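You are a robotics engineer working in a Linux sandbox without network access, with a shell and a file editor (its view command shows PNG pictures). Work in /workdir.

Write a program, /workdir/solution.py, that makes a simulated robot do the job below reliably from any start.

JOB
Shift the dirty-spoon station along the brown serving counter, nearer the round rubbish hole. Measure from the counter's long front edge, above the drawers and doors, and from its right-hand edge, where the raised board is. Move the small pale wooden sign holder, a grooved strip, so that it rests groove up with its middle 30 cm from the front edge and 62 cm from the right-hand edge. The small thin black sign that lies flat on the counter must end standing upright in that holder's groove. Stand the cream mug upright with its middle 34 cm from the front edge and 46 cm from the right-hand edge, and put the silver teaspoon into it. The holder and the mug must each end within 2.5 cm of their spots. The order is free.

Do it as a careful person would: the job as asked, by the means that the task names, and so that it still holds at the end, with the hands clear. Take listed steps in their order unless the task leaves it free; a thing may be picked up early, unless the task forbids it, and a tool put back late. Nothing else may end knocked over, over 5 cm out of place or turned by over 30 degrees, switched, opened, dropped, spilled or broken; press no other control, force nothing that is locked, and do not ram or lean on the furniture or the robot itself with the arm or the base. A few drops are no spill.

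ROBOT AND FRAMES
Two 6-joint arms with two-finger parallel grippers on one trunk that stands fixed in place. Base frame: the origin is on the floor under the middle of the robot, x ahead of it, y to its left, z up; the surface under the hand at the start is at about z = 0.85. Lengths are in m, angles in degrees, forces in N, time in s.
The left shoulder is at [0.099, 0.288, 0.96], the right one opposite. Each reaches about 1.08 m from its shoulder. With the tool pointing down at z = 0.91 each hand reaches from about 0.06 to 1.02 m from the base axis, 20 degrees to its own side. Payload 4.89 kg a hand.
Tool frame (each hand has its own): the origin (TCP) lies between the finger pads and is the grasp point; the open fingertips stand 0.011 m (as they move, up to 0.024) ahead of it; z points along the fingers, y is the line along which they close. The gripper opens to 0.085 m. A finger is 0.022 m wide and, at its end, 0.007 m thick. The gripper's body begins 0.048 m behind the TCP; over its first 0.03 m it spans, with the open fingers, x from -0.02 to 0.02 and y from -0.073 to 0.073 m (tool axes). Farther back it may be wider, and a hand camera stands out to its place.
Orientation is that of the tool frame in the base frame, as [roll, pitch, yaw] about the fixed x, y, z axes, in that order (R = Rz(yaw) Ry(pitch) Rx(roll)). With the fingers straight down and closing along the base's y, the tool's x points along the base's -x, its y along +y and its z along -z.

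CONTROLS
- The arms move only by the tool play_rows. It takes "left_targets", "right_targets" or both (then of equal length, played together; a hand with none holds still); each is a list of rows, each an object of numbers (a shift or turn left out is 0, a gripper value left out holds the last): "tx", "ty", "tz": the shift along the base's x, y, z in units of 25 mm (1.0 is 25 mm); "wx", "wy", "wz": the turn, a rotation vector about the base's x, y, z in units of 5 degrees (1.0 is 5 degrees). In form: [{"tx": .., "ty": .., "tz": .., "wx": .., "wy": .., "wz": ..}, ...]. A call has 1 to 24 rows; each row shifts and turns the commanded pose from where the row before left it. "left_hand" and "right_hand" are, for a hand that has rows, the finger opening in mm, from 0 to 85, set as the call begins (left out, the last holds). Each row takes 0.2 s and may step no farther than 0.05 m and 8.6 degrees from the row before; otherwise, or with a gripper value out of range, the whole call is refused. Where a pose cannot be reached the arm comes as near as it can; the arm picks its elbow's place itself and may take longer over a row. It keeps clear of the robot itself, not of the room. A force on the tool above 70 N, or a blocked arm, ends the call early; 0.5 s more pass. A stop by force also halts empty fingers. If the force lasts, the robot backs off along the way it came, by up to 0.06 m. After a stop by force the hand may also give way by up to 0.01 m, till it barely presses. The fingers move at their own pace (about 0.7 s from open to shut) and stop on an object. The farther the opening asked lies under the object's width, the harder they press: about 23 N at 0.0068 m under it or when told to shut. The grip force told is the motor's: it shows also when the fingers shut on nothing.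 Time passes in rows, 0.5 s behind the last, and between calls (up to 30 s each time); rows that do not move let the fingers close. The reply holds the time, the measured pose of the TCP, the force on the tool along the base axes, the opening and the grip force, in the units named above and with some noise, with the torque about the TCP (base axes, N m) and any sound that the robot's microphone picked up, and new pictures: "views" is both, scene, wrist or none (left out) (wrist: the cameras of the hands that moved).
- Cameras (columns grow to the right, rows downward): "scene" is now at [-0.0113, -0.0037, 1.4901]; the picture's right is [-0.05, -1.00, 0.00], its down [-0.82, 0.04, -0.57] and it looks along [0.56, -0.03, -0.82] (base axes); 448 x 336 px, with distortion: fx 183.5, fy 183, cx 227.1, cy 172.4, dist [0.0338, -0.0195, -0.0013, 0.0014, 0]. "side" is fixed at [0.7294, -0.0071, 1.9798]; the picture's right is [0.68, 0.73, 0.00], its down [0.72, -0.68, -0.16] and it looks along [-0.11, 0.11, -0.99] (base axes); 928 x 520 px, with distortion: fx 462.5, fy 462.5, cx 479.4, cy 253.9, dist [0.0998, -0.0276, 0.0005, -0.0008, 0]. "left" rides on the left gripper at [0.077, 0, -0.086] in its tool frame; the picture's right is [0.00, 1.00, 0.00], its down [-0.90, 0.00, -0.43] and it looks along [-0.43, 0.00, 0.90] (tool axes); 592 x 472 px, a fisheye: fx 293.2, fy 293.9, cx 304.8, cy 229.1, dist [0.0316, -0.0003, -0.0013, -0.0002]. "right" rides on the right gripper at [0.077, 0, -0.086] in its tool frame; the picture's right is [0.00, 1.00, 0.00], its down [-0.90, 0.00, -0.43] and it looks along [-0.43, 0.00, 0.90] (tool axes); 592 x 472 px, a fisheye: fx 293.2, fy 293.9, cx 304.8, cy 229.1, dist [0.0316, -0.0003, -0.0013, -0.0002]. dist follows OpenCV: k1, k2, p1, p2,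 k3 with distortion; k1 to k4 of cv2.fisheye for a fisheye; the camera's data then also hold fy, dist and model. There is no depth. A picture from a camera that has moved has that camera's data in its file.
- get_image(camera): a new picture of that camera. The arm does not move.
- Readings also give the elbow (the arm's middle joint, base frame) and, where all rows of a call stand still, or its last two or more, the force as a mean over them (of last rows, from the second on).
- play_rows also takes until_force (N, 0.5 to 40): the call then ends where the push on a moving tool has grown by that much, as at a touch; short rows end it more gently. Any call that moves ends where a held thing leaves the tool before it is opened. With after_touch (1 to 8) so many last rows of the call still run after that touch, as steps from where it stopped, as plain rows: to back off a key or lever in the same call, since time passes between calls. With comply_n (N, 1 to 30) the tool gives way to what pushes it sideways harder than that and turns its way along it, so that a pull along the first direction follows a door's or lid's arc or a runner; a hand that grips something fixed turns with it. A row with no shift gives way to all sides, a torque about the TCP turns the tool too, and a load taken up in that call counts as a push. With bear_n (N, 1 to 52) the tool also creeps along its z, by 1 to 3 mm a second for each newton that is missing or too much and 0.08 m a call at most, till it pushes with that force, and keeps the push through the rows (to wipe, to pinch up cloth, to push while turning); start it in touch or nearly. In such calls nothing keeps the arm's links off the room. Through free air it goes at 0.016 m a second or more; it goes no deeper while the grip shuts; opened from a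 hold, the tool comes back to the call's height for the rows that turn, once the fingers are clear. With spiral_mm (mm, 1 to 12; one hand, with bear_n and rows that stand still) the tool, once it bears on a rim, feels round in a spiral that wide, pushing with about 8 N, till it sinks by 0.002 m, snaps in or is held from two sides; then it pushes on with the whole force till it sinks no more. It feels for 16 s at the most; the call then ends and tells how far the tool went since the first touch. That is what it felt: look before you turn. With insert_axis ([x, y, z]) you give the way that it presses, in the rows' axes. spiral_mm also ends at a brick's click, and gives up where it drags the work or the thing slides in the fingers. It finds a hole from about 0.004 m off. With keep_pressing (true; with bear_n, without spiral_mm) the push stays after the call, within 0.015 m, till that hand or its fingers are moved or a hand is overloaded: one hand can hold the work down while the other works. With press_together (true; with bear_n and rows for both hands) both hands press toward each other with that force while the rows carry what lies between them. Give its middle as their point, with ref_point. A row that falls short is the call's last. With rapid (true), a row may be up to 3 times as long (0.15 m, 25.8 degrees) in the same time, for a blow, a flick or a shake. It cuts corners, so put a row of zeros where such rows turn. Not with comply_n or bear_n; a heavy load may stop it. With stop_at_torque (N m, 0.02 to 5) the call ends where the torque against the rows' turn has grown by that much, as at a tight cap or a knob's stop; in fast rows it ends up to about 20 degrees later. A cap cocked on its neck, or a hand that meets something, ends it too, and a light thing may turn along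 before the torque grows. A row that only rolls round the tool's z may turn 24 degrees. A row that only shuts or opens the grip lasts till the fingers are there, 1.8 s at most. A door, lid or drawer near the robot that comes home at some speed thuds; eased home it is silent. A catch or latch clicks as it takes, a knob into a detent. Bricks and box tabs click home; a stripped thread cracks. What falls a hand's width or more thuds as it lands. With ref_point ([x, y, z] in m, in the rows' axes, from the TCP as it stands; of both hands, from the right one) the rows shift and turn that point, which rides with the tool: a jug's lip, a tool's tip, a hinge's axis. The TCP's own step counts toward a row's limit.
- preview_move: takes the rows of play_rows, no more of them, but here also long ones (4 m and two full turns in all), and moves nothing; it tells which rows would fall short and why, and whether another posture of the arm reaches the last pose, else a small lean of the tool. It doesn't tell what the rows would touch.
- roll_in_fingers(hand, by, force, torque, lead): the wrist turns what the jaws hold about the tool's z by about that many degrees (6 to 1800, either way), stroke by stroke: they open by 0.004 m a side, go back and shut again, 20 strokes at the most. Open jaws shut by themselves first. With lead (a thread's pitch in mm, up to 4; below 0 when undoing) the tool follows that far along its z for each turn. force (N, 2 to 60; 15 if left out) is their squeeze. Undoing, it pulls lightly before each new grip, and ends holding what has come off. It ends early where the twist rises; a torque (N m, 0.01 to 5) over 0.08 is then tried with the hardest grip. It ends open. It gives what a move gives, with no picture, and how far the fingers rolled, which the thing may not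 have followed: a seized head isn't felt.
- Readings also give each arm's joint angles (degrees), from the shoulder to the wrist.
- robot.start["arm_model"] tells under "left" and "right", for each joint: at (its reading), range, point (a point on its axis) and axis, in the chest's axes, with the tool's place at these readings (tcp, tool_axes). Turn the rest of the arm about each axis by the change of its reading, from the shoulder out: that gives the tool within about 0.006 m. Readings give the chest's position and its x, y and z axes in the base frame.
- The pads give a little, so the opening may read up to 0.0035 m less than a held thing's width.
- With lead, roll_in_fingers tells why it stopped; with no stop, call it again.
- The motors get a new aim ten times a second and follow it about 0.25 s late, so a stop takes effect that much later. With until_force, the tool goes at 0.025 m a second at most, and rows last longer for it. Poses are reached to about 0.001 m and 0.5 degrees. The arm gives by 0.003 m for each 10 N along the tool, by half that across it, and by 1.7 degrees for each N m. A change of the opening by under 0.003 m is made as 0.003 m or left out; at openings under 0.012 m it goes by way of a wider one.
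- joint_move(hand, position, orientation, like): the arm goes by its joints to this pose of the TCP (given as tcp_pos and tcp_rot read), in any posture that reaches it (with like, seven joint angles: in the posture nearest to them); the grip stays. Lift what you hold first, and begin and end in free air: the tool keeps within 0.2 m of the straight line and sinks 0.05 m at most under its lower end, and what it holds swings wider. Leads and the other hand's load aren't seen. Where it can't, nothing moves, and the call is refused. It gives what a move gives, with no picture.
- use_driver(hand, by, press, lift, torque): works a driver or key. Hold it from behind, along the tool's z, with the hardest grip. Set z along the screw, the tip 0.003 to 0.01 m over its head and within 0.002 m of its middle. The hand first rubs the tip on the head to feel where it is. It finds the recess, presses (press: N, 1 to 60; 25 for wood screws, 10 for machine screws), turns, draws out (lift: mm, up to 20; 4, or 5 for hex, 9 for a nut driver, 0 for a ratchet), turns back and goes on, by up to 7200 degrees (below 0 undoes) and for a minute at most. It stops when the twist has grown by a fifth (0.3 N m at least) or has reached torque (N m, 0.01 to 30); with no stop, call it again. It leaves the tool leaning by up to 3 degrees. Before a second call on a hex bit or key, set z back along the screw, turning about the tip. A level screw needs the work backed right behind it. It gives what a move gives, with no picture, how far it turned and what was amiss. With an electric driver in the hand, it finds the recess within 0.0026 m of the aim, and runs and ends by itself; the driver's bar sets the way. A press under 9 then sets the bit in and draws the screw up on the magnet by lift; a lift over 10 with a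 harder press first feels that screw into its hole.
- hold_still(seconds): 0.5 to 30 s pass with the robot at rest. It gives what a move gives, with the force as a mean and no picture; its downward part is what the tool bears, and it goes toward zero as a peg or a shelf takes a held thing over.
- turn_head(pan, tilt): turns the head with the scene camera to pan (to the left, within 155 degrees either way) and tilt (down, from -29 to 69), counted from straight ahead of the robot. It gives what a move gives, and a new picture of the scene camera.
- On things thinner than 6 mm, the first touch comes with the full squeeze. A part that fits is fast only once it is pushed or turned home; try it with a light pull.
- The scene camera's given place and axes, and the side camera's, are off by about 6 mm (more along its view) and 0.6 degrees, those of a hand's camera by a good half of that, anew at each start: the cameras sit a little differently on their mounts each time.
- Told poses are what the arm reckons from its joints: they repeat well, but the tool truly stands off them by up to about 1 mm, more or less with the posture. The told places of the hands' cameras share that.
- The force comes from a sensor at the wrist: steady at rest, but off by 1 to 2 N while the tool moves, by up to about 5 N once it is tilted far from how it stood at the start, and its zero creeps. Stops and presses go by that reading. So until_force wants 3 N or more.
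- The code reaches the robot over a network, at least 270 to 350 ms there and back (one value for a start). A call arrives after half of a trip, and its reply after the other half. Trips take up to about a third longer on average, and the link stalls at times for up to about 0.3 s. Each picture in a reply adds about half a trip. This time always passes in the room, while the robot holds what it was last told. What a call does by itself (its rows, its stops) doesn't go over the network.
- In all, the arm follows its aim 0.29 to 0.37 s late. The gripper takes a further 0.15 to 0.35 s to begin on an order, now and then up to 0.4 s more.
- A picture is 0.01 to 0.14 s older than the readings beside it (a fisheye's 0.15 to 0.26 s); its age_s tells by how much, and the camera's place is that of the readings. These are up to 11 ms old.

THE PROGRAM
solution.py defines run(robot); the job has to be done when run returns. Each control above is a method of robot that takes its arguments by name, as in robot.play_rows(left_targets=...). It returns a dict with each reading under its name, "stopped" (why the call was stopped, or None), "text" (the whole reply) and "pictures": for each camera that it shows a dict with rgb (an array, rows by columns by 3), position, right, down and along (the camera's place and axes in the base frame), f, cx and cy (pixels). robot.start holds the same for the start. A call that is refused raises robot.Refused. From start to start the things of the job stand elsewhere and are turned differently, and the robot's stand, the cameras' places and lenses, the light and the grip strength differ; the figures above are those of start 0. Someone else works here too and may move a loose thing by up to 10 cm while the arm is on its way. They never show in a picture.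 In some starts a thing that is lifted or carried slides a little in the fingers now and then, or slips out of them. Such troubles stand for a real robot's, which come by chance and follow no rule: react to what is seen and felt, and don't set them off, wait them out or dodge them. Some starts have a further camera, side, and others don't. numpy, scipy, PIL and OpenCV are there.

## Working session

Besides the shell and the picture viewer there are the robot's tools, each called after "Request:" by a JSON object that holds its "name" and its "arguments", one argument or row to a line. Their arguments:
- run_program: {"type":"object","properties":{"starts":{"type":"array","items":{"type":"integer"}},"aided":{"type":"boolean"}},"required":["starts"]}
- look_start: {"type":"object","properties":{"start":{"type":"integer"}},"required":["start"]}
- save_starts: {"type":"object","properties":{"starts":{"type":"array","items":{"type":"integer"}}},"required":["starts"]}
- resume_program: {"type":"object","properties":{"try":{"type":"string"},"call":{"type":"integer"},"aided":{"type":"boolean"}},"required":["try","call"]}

Start 0 reads:
t: 0.0
left_tcp_pos: [0.4808, 0.4054, 1.1726]
left_tcp_rot: [-179.9, 0.0, 179.7]
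left_force: [0.0, 0.0, 0.0]
left_ft_torque: [0.0, 0.0, 0.0]
left_finger_gap: 0.0852
left_gripper_force: 0.1
left_joint angles: [-16.6, -12.3, 0.0, 96.5, 84.1, 90.0, -16.9]
left_elbow: [-0.0249, 0.387, 1.3751]
right_tcp_pos: [0.3854, -0.0439, 1.2529]
right_tcp_rot: [180.0, -0.1, 180.0]
right_force: [0.0, 0.0, 0.0]
right_ft_torque: [0.0, 0.0, 0.0]
right_finger_gap: 0.0852
right_gripper_force: 0.0
right_joint angles: [33.5, 0.4, 0.0, 73.3, 73.6, 90.0, 33.5]
right_elbow: [0.059, -0.4129, 1.385]
chest position: [0.0, 0.0, 0.9599]
chest axes: [[1.0, 0.0, 0.0], [0.0, 1.0, 0.0], [0.0, 0.0, 1.0]]
head pan, tilt: [-2.8, 55.6]
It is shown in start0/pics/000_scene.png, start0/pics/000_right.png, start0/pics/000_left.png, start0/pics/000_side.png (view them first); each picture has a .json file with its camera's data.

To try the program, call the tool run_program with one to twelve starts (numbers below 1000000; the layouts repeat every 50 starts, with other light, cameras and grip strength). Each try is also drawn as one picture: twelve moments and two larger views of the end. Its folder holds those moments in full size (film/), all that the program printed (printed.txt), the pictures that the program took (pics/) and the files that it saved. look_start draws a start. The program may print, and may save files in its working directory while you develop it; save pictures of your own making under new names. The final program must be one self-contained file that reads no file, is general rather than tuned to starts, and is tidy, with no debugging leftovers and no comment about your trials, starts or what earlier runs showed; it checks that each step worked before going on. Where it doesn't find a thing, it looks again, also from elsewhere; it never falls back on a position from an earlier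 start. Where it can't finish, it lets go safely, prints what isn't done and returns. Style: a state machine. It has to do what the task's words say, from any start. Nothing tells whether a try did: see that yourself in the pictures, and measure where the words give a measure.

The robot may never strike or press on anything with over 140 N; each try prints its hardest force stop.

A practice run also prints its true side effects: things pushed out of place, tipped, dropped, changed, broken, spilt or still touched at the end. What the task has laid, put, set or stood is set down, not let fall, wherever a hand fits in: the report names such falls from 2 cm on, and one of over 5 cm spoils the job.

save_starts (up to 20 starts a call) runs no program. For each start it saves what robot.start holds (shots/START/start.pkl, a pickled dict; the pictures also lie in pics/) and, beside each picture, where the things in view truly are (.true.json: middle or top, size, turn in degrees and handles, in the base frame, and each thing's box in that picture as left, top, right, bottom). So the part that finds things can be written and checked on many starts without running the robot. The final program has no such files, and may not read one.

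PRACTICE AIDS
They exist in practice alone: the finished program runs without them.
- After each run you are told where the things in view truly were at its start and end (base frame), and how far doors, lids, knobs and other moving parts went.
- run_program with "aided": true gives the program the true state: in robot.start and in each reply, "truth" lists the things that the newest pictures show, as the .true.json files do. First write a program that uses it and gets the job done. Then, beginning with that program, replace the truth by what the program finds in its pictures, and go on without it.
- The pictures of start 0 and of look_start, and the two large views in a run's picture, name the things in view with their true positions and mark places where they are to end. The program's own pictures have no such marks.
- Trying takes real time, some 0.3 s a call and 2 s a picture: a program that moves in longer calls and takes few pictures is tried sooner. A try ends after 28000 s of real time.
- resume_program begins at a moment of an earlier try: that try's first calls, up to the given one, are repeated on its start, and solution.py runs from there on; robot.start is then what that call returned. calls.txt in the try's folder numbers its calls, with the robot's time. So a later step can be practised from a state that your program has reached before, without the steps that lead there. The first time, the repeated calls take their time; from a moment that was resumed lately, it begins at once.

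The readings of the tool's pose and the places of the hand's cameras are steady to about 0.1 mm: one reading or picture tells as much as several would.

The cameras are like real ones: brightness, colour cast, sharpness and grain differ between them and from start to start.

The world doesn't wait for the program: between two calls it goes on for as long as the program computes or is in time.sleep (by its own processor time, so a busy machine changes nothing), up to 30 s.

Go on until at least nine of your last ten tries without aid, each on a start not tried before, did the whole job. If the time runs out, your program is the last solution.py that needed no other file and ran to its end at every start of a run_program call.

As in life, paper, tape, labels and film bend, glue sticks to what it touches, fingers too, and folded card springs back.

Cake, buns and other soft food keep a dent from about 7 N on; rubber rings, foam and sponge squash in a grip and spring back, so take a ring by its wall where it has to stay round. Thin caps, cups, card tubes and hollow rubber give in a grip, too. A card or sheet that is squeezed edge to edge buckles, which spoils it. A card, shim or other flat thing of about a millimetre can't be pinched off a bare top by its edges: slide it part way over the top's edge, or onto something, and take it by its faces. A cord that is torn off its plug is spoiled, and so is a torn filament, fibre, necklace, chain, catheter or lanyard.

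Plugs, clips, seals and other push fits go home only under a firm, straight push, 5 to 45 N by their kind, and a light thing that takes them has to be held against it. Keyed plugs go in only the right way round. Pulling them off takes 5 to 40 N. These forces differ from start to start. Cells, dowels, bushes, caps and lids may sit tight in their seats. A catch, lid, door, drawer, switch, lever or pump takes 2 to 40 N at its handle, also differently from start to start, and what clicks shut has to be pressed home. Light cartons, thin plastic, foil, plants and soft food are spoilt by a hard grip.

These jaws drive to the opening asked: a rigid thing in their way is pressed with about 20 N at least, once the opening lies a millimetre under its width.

```bash
cd /workdir; ls -laR . | head -50; cat start0/pics/*.json | head -200; nproc; free -g; python3 -V; pip list 2>/dev/null
```

```text
.:
total 16
drwxr-xr-x  4 agent agent 4096 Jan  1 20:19 .
drwxr-xr-x 22 root  root  4096 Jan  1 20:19 ..
drwxr-xr-x  2 agent agent 4096 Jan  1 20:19 pics
drwxr-xr-x  3 agent agent 4096 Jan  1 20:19 start0

./pics:
total 8
drwxr-xr-x 2 agent agent 4096 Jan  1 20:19 .
drwxr-xr-x 4 agent agent 4096 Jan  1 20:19 ..

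./start0:
total 12
drwxr-xr-x 3 agent agent 4096 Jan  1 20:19 .
drwxr-xr-x 4 agent agent 4096 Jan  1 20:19 ..
drwxr-xr-x 2 agent agent 4096 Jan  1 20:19 pics

./start0/pics:
total 1856
drwxr-xr-x 2 agent agent   4096 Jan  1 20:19 .
drwxr-xr-x 3 agent agent   4096 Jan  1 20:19 ..
-rw-r--r-- 1 agent agent    274 Jan  1  1970 000_left.json
-rw-r--r-- 1 agent agent 437034 Jan  1  1970 000_left.png
-rw-r--r-- 1 agent agent    276 Jan  1  1970 000_right.json
-rw-r--r-- 1 agent agent 409363 Jan  1  1970 000_right.png
-rw-r--r-- 1 agent agent    280 Jan  1  1970 000_scene.json
-rw-r--r-- 1 agent agent 267759 Jan  1  1970 000_scene.png
-rw-r--r-- 1 agent agent    277 Jan  1  1970 000_side.json
-rw-r--r-- 1 agent agent 755223 Jan  1  1970 000_side.png
{"position": [0.4047, 0.4067, 1.2589], "right": [0.0055, 1.0, -0.0015], "down": [0.9029, -0.0044, 0.4298], "along": [0.4298, -0.0036, -0.903], "f": 293.2, "cx": 304.8, "cy": 229.1, "fy": 293.9, "dist": [0.0316, -0.0003, -0.0013, -0.0002], "model": "fisheye", "age_s": 0.166}{"position": [0.3085, -0.0437, 1.3391], "right": [-0.0001, 1.0, -0.0002], "down": [0.9031, 0.0002, 0.4295], "along": [0.4295, -0.0001, -0.9031], "f": 293.2, "cx": 304.8, "cy": 229.1, "fy": 293.9, "dist": [0.0316, -0.0003, -0.0013, -0.0002], "model": "fisheye", "age_s": 0.231}{"position": [-0.0113, -0.0037, 1.4901], "right": [-0.0491, -0.9988, 0.0], "down": [-0.8238, 0.0405, -0.5654], "along": [0.5647, -0.0278, -0.8248], "f": 183.5, "cx": 227.1, "cy": 172.4, "fy": 183.0, "dist": [0.0338, -0.0195, -0.0013, 0.0014, 0], "model": "radial", "age_s": 0.088}{"position": [0.7294, -0.0071, 1.9798], "right": [0.6834, 0.7301, 0.0], "down": [0.7212, -0.6751, -0.1557], "along": [-0.1136, 0.1064, -0.9878], "f": 462.5, "cx": 479.4, "cy": 253.9, "fy": 462.5, "dist": [0.0998, -0.0276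, 0.0005, -0.0008, 0], "model": "radial", "age_s": 0.074}2
               total        used        free      shared  buff/cache   available
Mem:               3           0           3           0           0           3
Swap:              0           0           0
Python 3.13.15
```

View /workdir/start0/pics/000_scene.png

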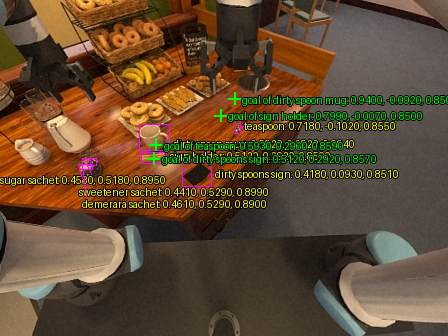

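View /workdir/start0/pics/000_right.png

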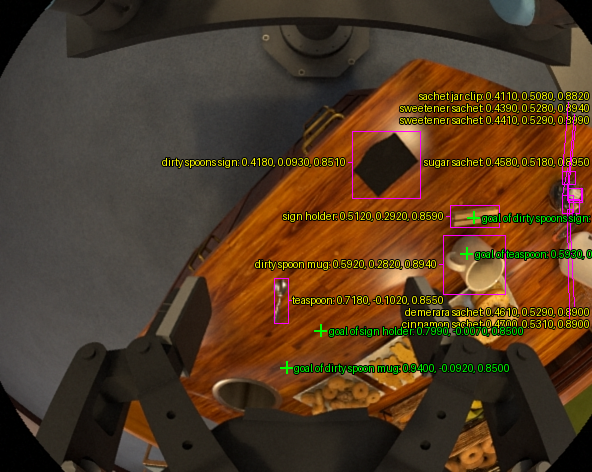

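View /workdir/start0/pics/000_left.png

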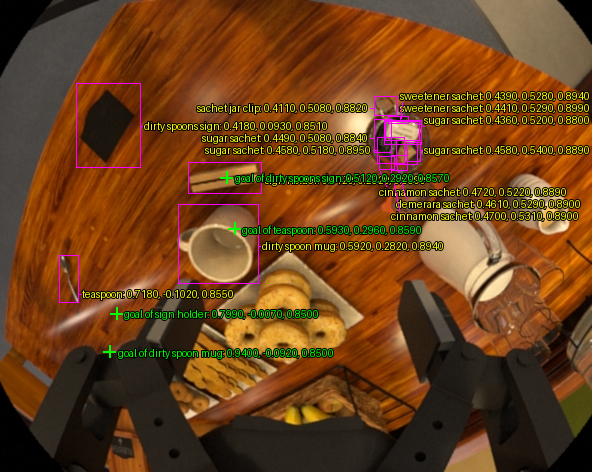

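View /workdir/start0/pics/000_side.png

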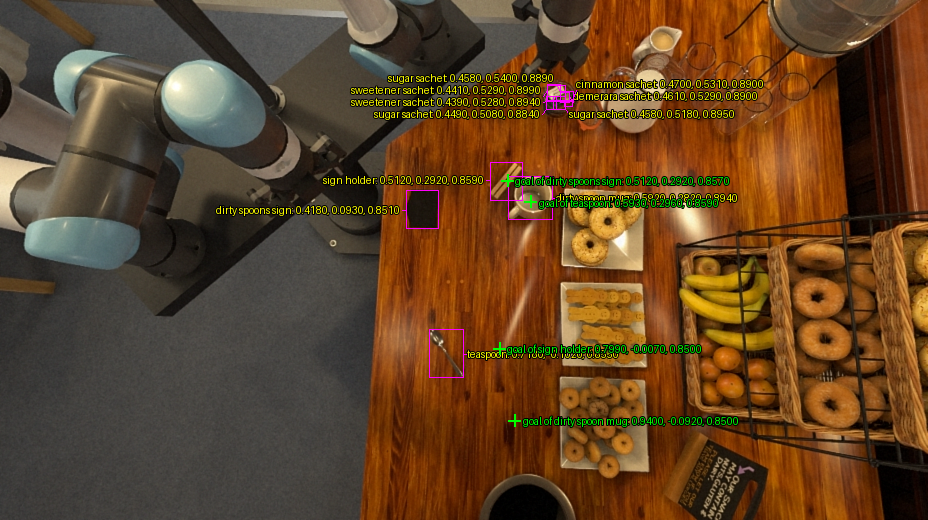

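Request:
{"name": "save_starts", "arguments": {
  "starts": [0,1,2,3,4,5,6,7,8,9,10,11,12,13,14,15,16,17,18,19]
}}

```text
shots/0: start.pkl, pics/000_scene.true.json, pics/000_right.true.json, pics/000_left.true.json, pics/000_side.true.json
shots/1: start.pkl, pics/000_scene.true.json, pics/000_right.true.json, pics/000_left.true.json, pics/000_side.true.json
shots/2: start.pkl, pics/000_scene.true.json, pics/000_right.true.json, pics/000_left.true.json, pics/000_side.true.json
shots/3: start.pkl, pics/000_scene.true.json, pics/000_right.true.json, pics/000_left.true.json, pics/000_side.true.json
shots/4: start.pkl, pics/000_scene.true.json, pics/000_right.true.json, pics/000_left.true.json, pics/000_side.true.json
shots/5: start.pkl, pics/000_scene.true.json, pics/000_right.true.json, pics/000_left.true.json, pics/000_side.true.json
shots/6: start.pkl, pics/000_scene.true.json, pics/000_right.true.json, pics/000_left.true.json, pics/000_side.true.json
shots/7: start.pkl, pics/000_scene.true.json, pics/000_right.true.json, pics/000_left.true.json, pics/000_side.true.json
shots/8: start.pkl, pics/000_scene.true.json, pics/000_right.true.json, pics/000_left.true.json, pics/000_side.true.json
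shots/9: start.pkl, pics/000_scene.true.json, pics/000_right.true.json, pics/000_left.true.json, pics/000_side.true.json
shots/10: start.pkl, pics/000_scene.true.json, pics/000_right.true.json, pics/000_left.true.json, pics/000_side.true.json
shots/11: start.pkl, pics/000_scene.true.json, pics/000_right.true.json, pics/000_left.true.json, pics/000_side.true.json
shots/12: start.pkl, pics/000_scene.true.json, pics/000_right.true.json, pics/000_left.true.json, pics/000_side.true.json
shots/13: start.pkl, pics/000_scene.true.json, pics/000_right.true.json, pics/000_left.true.json, pics/000_side.true.json
shots/14: start.pkl, pics/000_scene.true.json, pics/000_right.true.json, pics/000_left.true.json, pics/000_side.true.json
shots/15: start.pkl, pics/000_scene.true.json, pics/000_right.true.json, pics/000_left.true.json, pics/000_side.true.json
shots/16: start.pkl, pics/000_scene.true.json, pics/000_right.true.json, pics/000_left.true.json, pics/000_side.true.json
shots/17: start.pkl, pics/000_scene.true.json, pics/000_right.true.json, pics/000_left.true.json, pics/000_side.true.json
shots/18: start.pkl, pics/000_scene.true.json, pics/000_right.true.json, pics/000_left.true.json, pics/000_side.true.json
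shots/19: start.pkl, pics/000_scene.true.json, pics/000_right.true.json, pics/000_left.true.json, pics/000_side.true.json
```

```bash
cd /workdir; ls shots/0 shots/0/pics; cat shots/0/pics/000_side.true.json; echo; python3 -c "
import pickle
s=pickle.load(open('shots/0/start.pkl','rb'))
for k,v in s.items():
    if k=='pictures':
        for c,p in v.items(): print(c,{a:(b if a!='rgb' else b.shape) for a,b in p.items()})
    else: print(k,repr(v))
"; python3 -c "import cv2,numpy,scipy,PIL;print(cv2.__version__,numpy.__version__,scipy.__version__,PIL.__version__)"; python3 -c "import matplotlib"; python3 -c "import sklearn"; python3 -c "import torch"
```

```text
shots/0:
pics
start.pkl

shots/0/pics:
000_left.json
000_left.png
000_left.true.json
000_right.json
000_right.png
000_right.true.json
000_scene.json
000_scene.png
000_scene.true.json
000_side.json
000_side.png
000_side.true.json
{"time_s": 0.0, "things": [{"name": "sign holder", "centre": [0.512, 0.292, 0.859], "size": [0.101, 0.024, 0.018], "yaw": -82.0, "tilt": 0, "foot_top_z": [0.85, 0.868], "box": [490, 162, 522, 200]}, {"name": "middle counter top", "top": [0.813, 0.035, 0.85], "size": [0.48, 0.15], "yaw": -45.0}, {"name": "dirty spoons sign", "centre": [0.418, 0.093, 0.851], "size": [0.098, 0.003, 0.078], "yaw": -45.0, "tilt": 90, "foot_top_z": [0.85, 0.853], "box": [406, 190, 438, 228]}, {"name": "dirty spoons holder groove", "top": [0.512, 0.292, 0.857], "size": [0.1, 0.004], "yaw": -82.0}, {"name": "dirty spoon mug", "centre": [0.592, 0.282, 0.894], "size": [0.087, 0.114, 0.088], "yaw": -3.0, "tilt": 0, "foot_top_z": [0.85, 0.938], "handles": [[0.59, 0.229, 0.902]], "box": [508, 176, 552, 219]}, {"name": "teaspoon", "centre": [0.718, -0.102, 0.855], "size": [0.13, 0.027, 0.01], "yaw": 171.0, "tilt": 0,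 "foot_top_z": [0.85, 0.86], "box": [429, 329, 463, 377]}, {"name": "sugar sachet", "centre": [0.458, 0.518, 0.895], "size": [0.042, 0.021, 0.006], "yaw": -28.0, "tilt": 15, "foot_top_z": [0.886, 0.904], "box": [553, 96, 565, 109]}, {"name": "sweetener sachet", "centre": [0.441, 0.529, 0.899], "size": [0.042, 0.021, 0.005], "yaw": -103.0, "tilt": 15, "foot_top_z": [0.892, 0.907], "box": [547, 85, 565, 100]}, {"name": "sweetener sachet", "centre": [0.439, 0.528, 0.894], "size": [0.042, 0.021, 0.008], "yaw": -88.0, "tilt": 7, "foot_top_z": [0.887, 0.9], "box": [547, 84, 560, 101]}, {"name": "cinnamon sachet", "centre": [0.472, 0.522, 0.889], "size": [0.042, 0.021, 0.006], "yaw": -59.0, "tilt": 42, "foot_top_z": [0.871, 0.907]}, {"name": "sugar sachet", "centre": [0.449, 0.508, 0.884], "size": [0.042, 0.021, 0.005], "yaw": -17.0, "tilt": 41, "foot_top_z": [0.873, 0.895], "box": [546, 96, 556, 109]}, {"name": "demerara sachet", "centre": [0.461, 0.529, 0.89], "size": [0.042, 0.021, 0.006], "yaw": 42.0, "tilt": 40, "foot_top_z": [0.873, 0.907], "box": [560, 92, 569, 102]}, {"name": "cinnamon sachet", "centre": [0.47, 0.531, 0.89], "size": [0.042, 0.021, 0.006], "yaw": -23.0, "tilt": 41, "foot_top_z": [0.873, 0.906], "box": [564, 100, 572, 106]}, {"name": "sugar sachet", "centre": [0.458, 0.54, 0.889], "size": [0.042, 0.021, 0.006], "yaw": 16.0, "tilt": 35, "foot_top_z": [0.873, 0.905], "box": [560, 91, 573, 101]}, {"name": "sachet jar clip", "centre": [0.411, 0.508, 0.882], "handles": [[0.419, 0.511, 0.877]], "moves": "turns", "axis": [0.39, -0.92, 0.0], "pivot": [0.413, 0.509, 0.894], "now": 150.0, "shut_open": [0.0, 150.0]}, {"name": "sugar sachet", "centre": [0.436, 0.52, 0.88], "size": [0.042, 0.021, 0.005], "yaw": -71.0, "tilt": 33, "foot_top_z": [0.868, 0.892]}]}
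stopped None
text 't: 0.0\nleft_tcp_pos: [0.4808, 0.4054, 1.1726]\nleft_tcp_rot: [-179.9, 0.0, 179.7]\nleft_force: [0.0, 0.0, 0.0]\nleft_ft_torque: [0.0, 0.0, 0.0]\nleft_finger_gap: 0.0852\nleft_gripper_force: 0.1\nleft_joint angles: [-16.6, -12.3, 0.0, 96.5, 84.1, 90.0, -16.9]\nleft_elbow: [-0.0249, 0.387, 1.3751]\nright_tcp_pos: [0.3854, -0.0439, 1.2529]\nright_tcp_rot: [180.0, -0.1, 180.0]\nright_force: [0.0, 0.0, 0.0]\nright_ft_torque: [0.0, 0.0, 0.0]\nright_finger_gap: 0.0852\nright_gripper_force: 0.0\nright_joint angles: [33.5, 0.4, 0.0, 73.3, 73.6, 90.0, 33.5]\nright_elbow: [0.059, -0.4129, 1.385]\nchest position: [0.0, 0.0, 0.9599]\nchest axes: [[1.0, 0.0, 0.0], [0.0, 1.0, 0.0], [0.0, 0.0, 1.0]]\nhead pan, tilt: [-2.8, 55.6]'
t 0.0
left_tcp_pos [0.4808, 0.4054, 1.1726]
left_tcp_rot [-179.9, 0.0, 179.7]
left_force [0.0, 0.0, 0.0]
left_ft_torque [0.0, 0.0, 0.0]
left_finger_gap 0.0852
left_gripper_force 0.1
left_joint angles [-16.6, -12.3, 0.0, 96.5, 84.1, 90.0, -16.9]
left_elbow [-0.0249, 0.387, 1.3751]
right_tcp_pos [0.3854, -0.0439, 1.2529]
right_tcp_rot [180.0, -0.1, 180.0]
right_force [0.0, 0.0, 0.0]
right_ft_torque [0.0, 0.0, 0.0]
right_finger_gap 0.0852
right_gripper_force 0.0
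right_joint angles [33.5, 0.4, 0.0, 73.3, 73.6, 90.0, 33.5]
right_elbow [0.059, -0.4129, 1.385]
chest position [0.0, 0.0, 0.9599]
chest axes [[1.0, 0.0, 0.0], [0.0, 1.0, 0.0], [0.0, 0.0, 1.0]]
head pan, tilt [-2.8, 55.6]
scene {'position': array([-0.0113, -0.0037,  1.4901]), 'right': array([-0.0491, -0.9988,  0.    ]), 'down': array([-0.8238,  0.0405, -0.5654]), 'along': array([ 0.5647, -0.0278, -0.8248]), 'f': 183.5, 'cx': 227.1, 'cy': 172.4, 'fy': 183.0, 'dist': array([ 0.0338, -0.0195, -0.0013,  0.0014,  0.    ]), 'model': 'radial', 'age_s': 0.088, 'rgb': (336, 448, 3)}
right {'position': array([ 0.3085, -0.0437,  1.3391]), 'right': array([-1.e-04,  1.e+00, -2.e-04]), 'down': array([9.031e-01, 2.000e-04, 4.295e-01]), 'along': array([ 4.295e-01, -1.000e-04, -9.031e-01]), 'f': 293.2, 'cx': 304.8, 'cy': 229.1, 'fy': 293.9, 'dist': array([ 0.0316, -0.0003, -0.0013, -0.0002]), 'model': 'fisheye', 'age_s': 0.231, 'rgb': (472, 592, 3)}
left {'position': array([0.4047, 0.4067, 1.2589]), 'right': array([ 0.0055,  1.    , -0.0015]), 'down': array([ 0.9029, -0.0044,  0.4298]), 'along': array([ 0.4298, -0.0036, -0.903 ]), 'f': 293.2, 'cx': 304.8, 'cy': 229.1, 'fy': 293.9, 'dist': array([ 0.0316, -0.0003, -0.0013, -0.0002]), 'model': 'fisheye', 'age_s': 0.166, 'rgb': (472, 592, 3)}
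side {'position': array([ 0.7294, -0.0071,  1.9798]), 'right': array([0.6834, 0.7301, 0.    ]), 'down': array([ 0.7212, -0.6751, -0.1557]), 'along': array([-0.1136,  0.1064, -0.9878]), 'f': 462.5, 'cx': 479.4, 'cy': 253.9, 'fy': 462.5, 'dist': array([ 0.0998, -0.0276,  0.0005, -0.0008,  0.    ]), 'model': 'radial', 'age_s': 0.074, 'rgb': (520, 928, 3)}
arm_model {'left': {'at': [-16.58, -12.32, 0.0, 96.53, 84.15, 89.96, -16.9], 'range': [[-170.0, 170.0], [-95.0, 112.0], [0.0, 0.0], [2.0, 164.0], [-66.0, 273.0], [-170.0, 170.0], [-175.0, 175.0]], 'point': [[0.06, 0.42, 0.0], [0.0994, 0.2877, 0.0], [0.0994, 0.2877, 0.0], [-0.0249, 0.3874, 0.4152], [0.3489, 0.4987, 0.4548], [0.3851, 0.377, 0.4548], [0.4809, 0.4054, 0.3546]], 'axis': [[0.0, 0.0, -1.0], [-0.2854, 0.9584, 0.0], [0.0, 0.0, 0.0], [-0.2854, 0.9584, 0.0], [0.2854, -0.9584, 0.0], [0.9584, 0.2854, -0.0011], [0.0009, 0.001, 1.0]], 'slides': [False, False, False, False, False, False, False], 'tcp': [0.4808, 0.4053, 0.2126], 'tool_axes': [[-1.0, 0.0055, 0.0009], [0.0055, 1.0, -0.001], [-0.0009, -0.001, -1.0]]}, 'right': {'at': [33.49, 0.39, 0.0, 73.28, 73.62, 89.95, 33.49], 'range': [[-170.0, 170.0], [-95.0, 112.0], [0.0, 0.0], [2.0, 164.0], [-66.0, 273.0], [-170.0, 170.0], [-175.0, 175.0]], 'point': [[0.06, -0.42, 0.0], [-0.0161, -0.3049, 0.0], [-0.0161, -0.3049, 0.0], [0.0585, -0.4126, 0.425], [0.3723, -0.205, 0.5353], [0.3022, -0.0991, 0.5353], [0.3855, -0.0439, 0.4352]], 'axis': [[0.0, 0.0, 1.0], [-0.5517, 0.834, 0.0], [0.0, 0.0, 0.0], [-0.5517, 0.834, 0.0], [0.5517, -0.834, 0.0], [-0.834, -0.5517, 0.0008], [-0.0011, 0.0003, -1.0]], 'slides': [False, False, False, False, False, False, False], 'tcp': [0.3853, -0.0439, 0.2931], 'tool_axes': [[-1.0, 0.0, 0.0011], [0.0, 1.0, 0.0003], [-0.0011, 0.0003, -1.0]]}}
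4.12.0 2.3.5 1.16.1 12.3.0Traceback (most recent call last):
  File "<string>", line 1, in <module>
    import matplotlib
ModuleNotFoundError: No module named 'matplotlib'
Traceback (most recent call last):
  File "<string>", line 1, in <module>
    import sklearn
ModuleNotFoundError: No module named 'sklearn'
Traceback (most recent call last):
  File "<string>", line 1, in <module>
    import torch
ModuleNotFoundError: No module named 'torch'
```

Request:
{"name": "save_starts", "arguments": {
  "starts": [20,21,22,23,24,25,26,27,28,29]
}}

```text
shots/20: start.pkl, pics/000_scene.true.json, pics/000_right.true.json, pics/000_left.true.json, pics/000_side.true.json
shots/21: start.pkl, pics/000_scene.true.json, pics/000_right.true.json, pics/000_left.true.json, pics/000_side.true.json
shots/22: start.pkl, pics/000_scene.true.json, pics/000_right.true.json, pics/000_left.true.json, pics/000_side.true.json
shots/23: start.pkl, pics/000_scene.true.json, pics/000_right.true.json, pics/000_left.true.json, pics/000_side.true.json
shots/24: start.pkl, pics/000_scene.true.json, pics/000_right.true.json, pics/000_left.true.json, pics/000_side.true.json
shots/25: start.pkl, pics/000_scene.true.json, pics/000_right.true.json, pics/000_left.true.json, pics/000_side.true.json
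shots/26: start.pkl, pics/000_scene.true.json, pics/000_right.true.json, pics/000_left.true.json, pics/000_side.true.json
shots/27: start.pkl, pics/000_scene.true.json, pics/000_right.true.json, pics/000_left.true.json, pics/000_side.true.json
shots/28: start.pkl, pics/000_scene.true.json, pics/000_right.true.json, pics/000_left.true.json, pics/000_side.true.json
shots/29: start.pkl, pics/000_scene.true.json, pics/000_right.true.json, pics/000_left.true.json, pics/000_side.true.json
```

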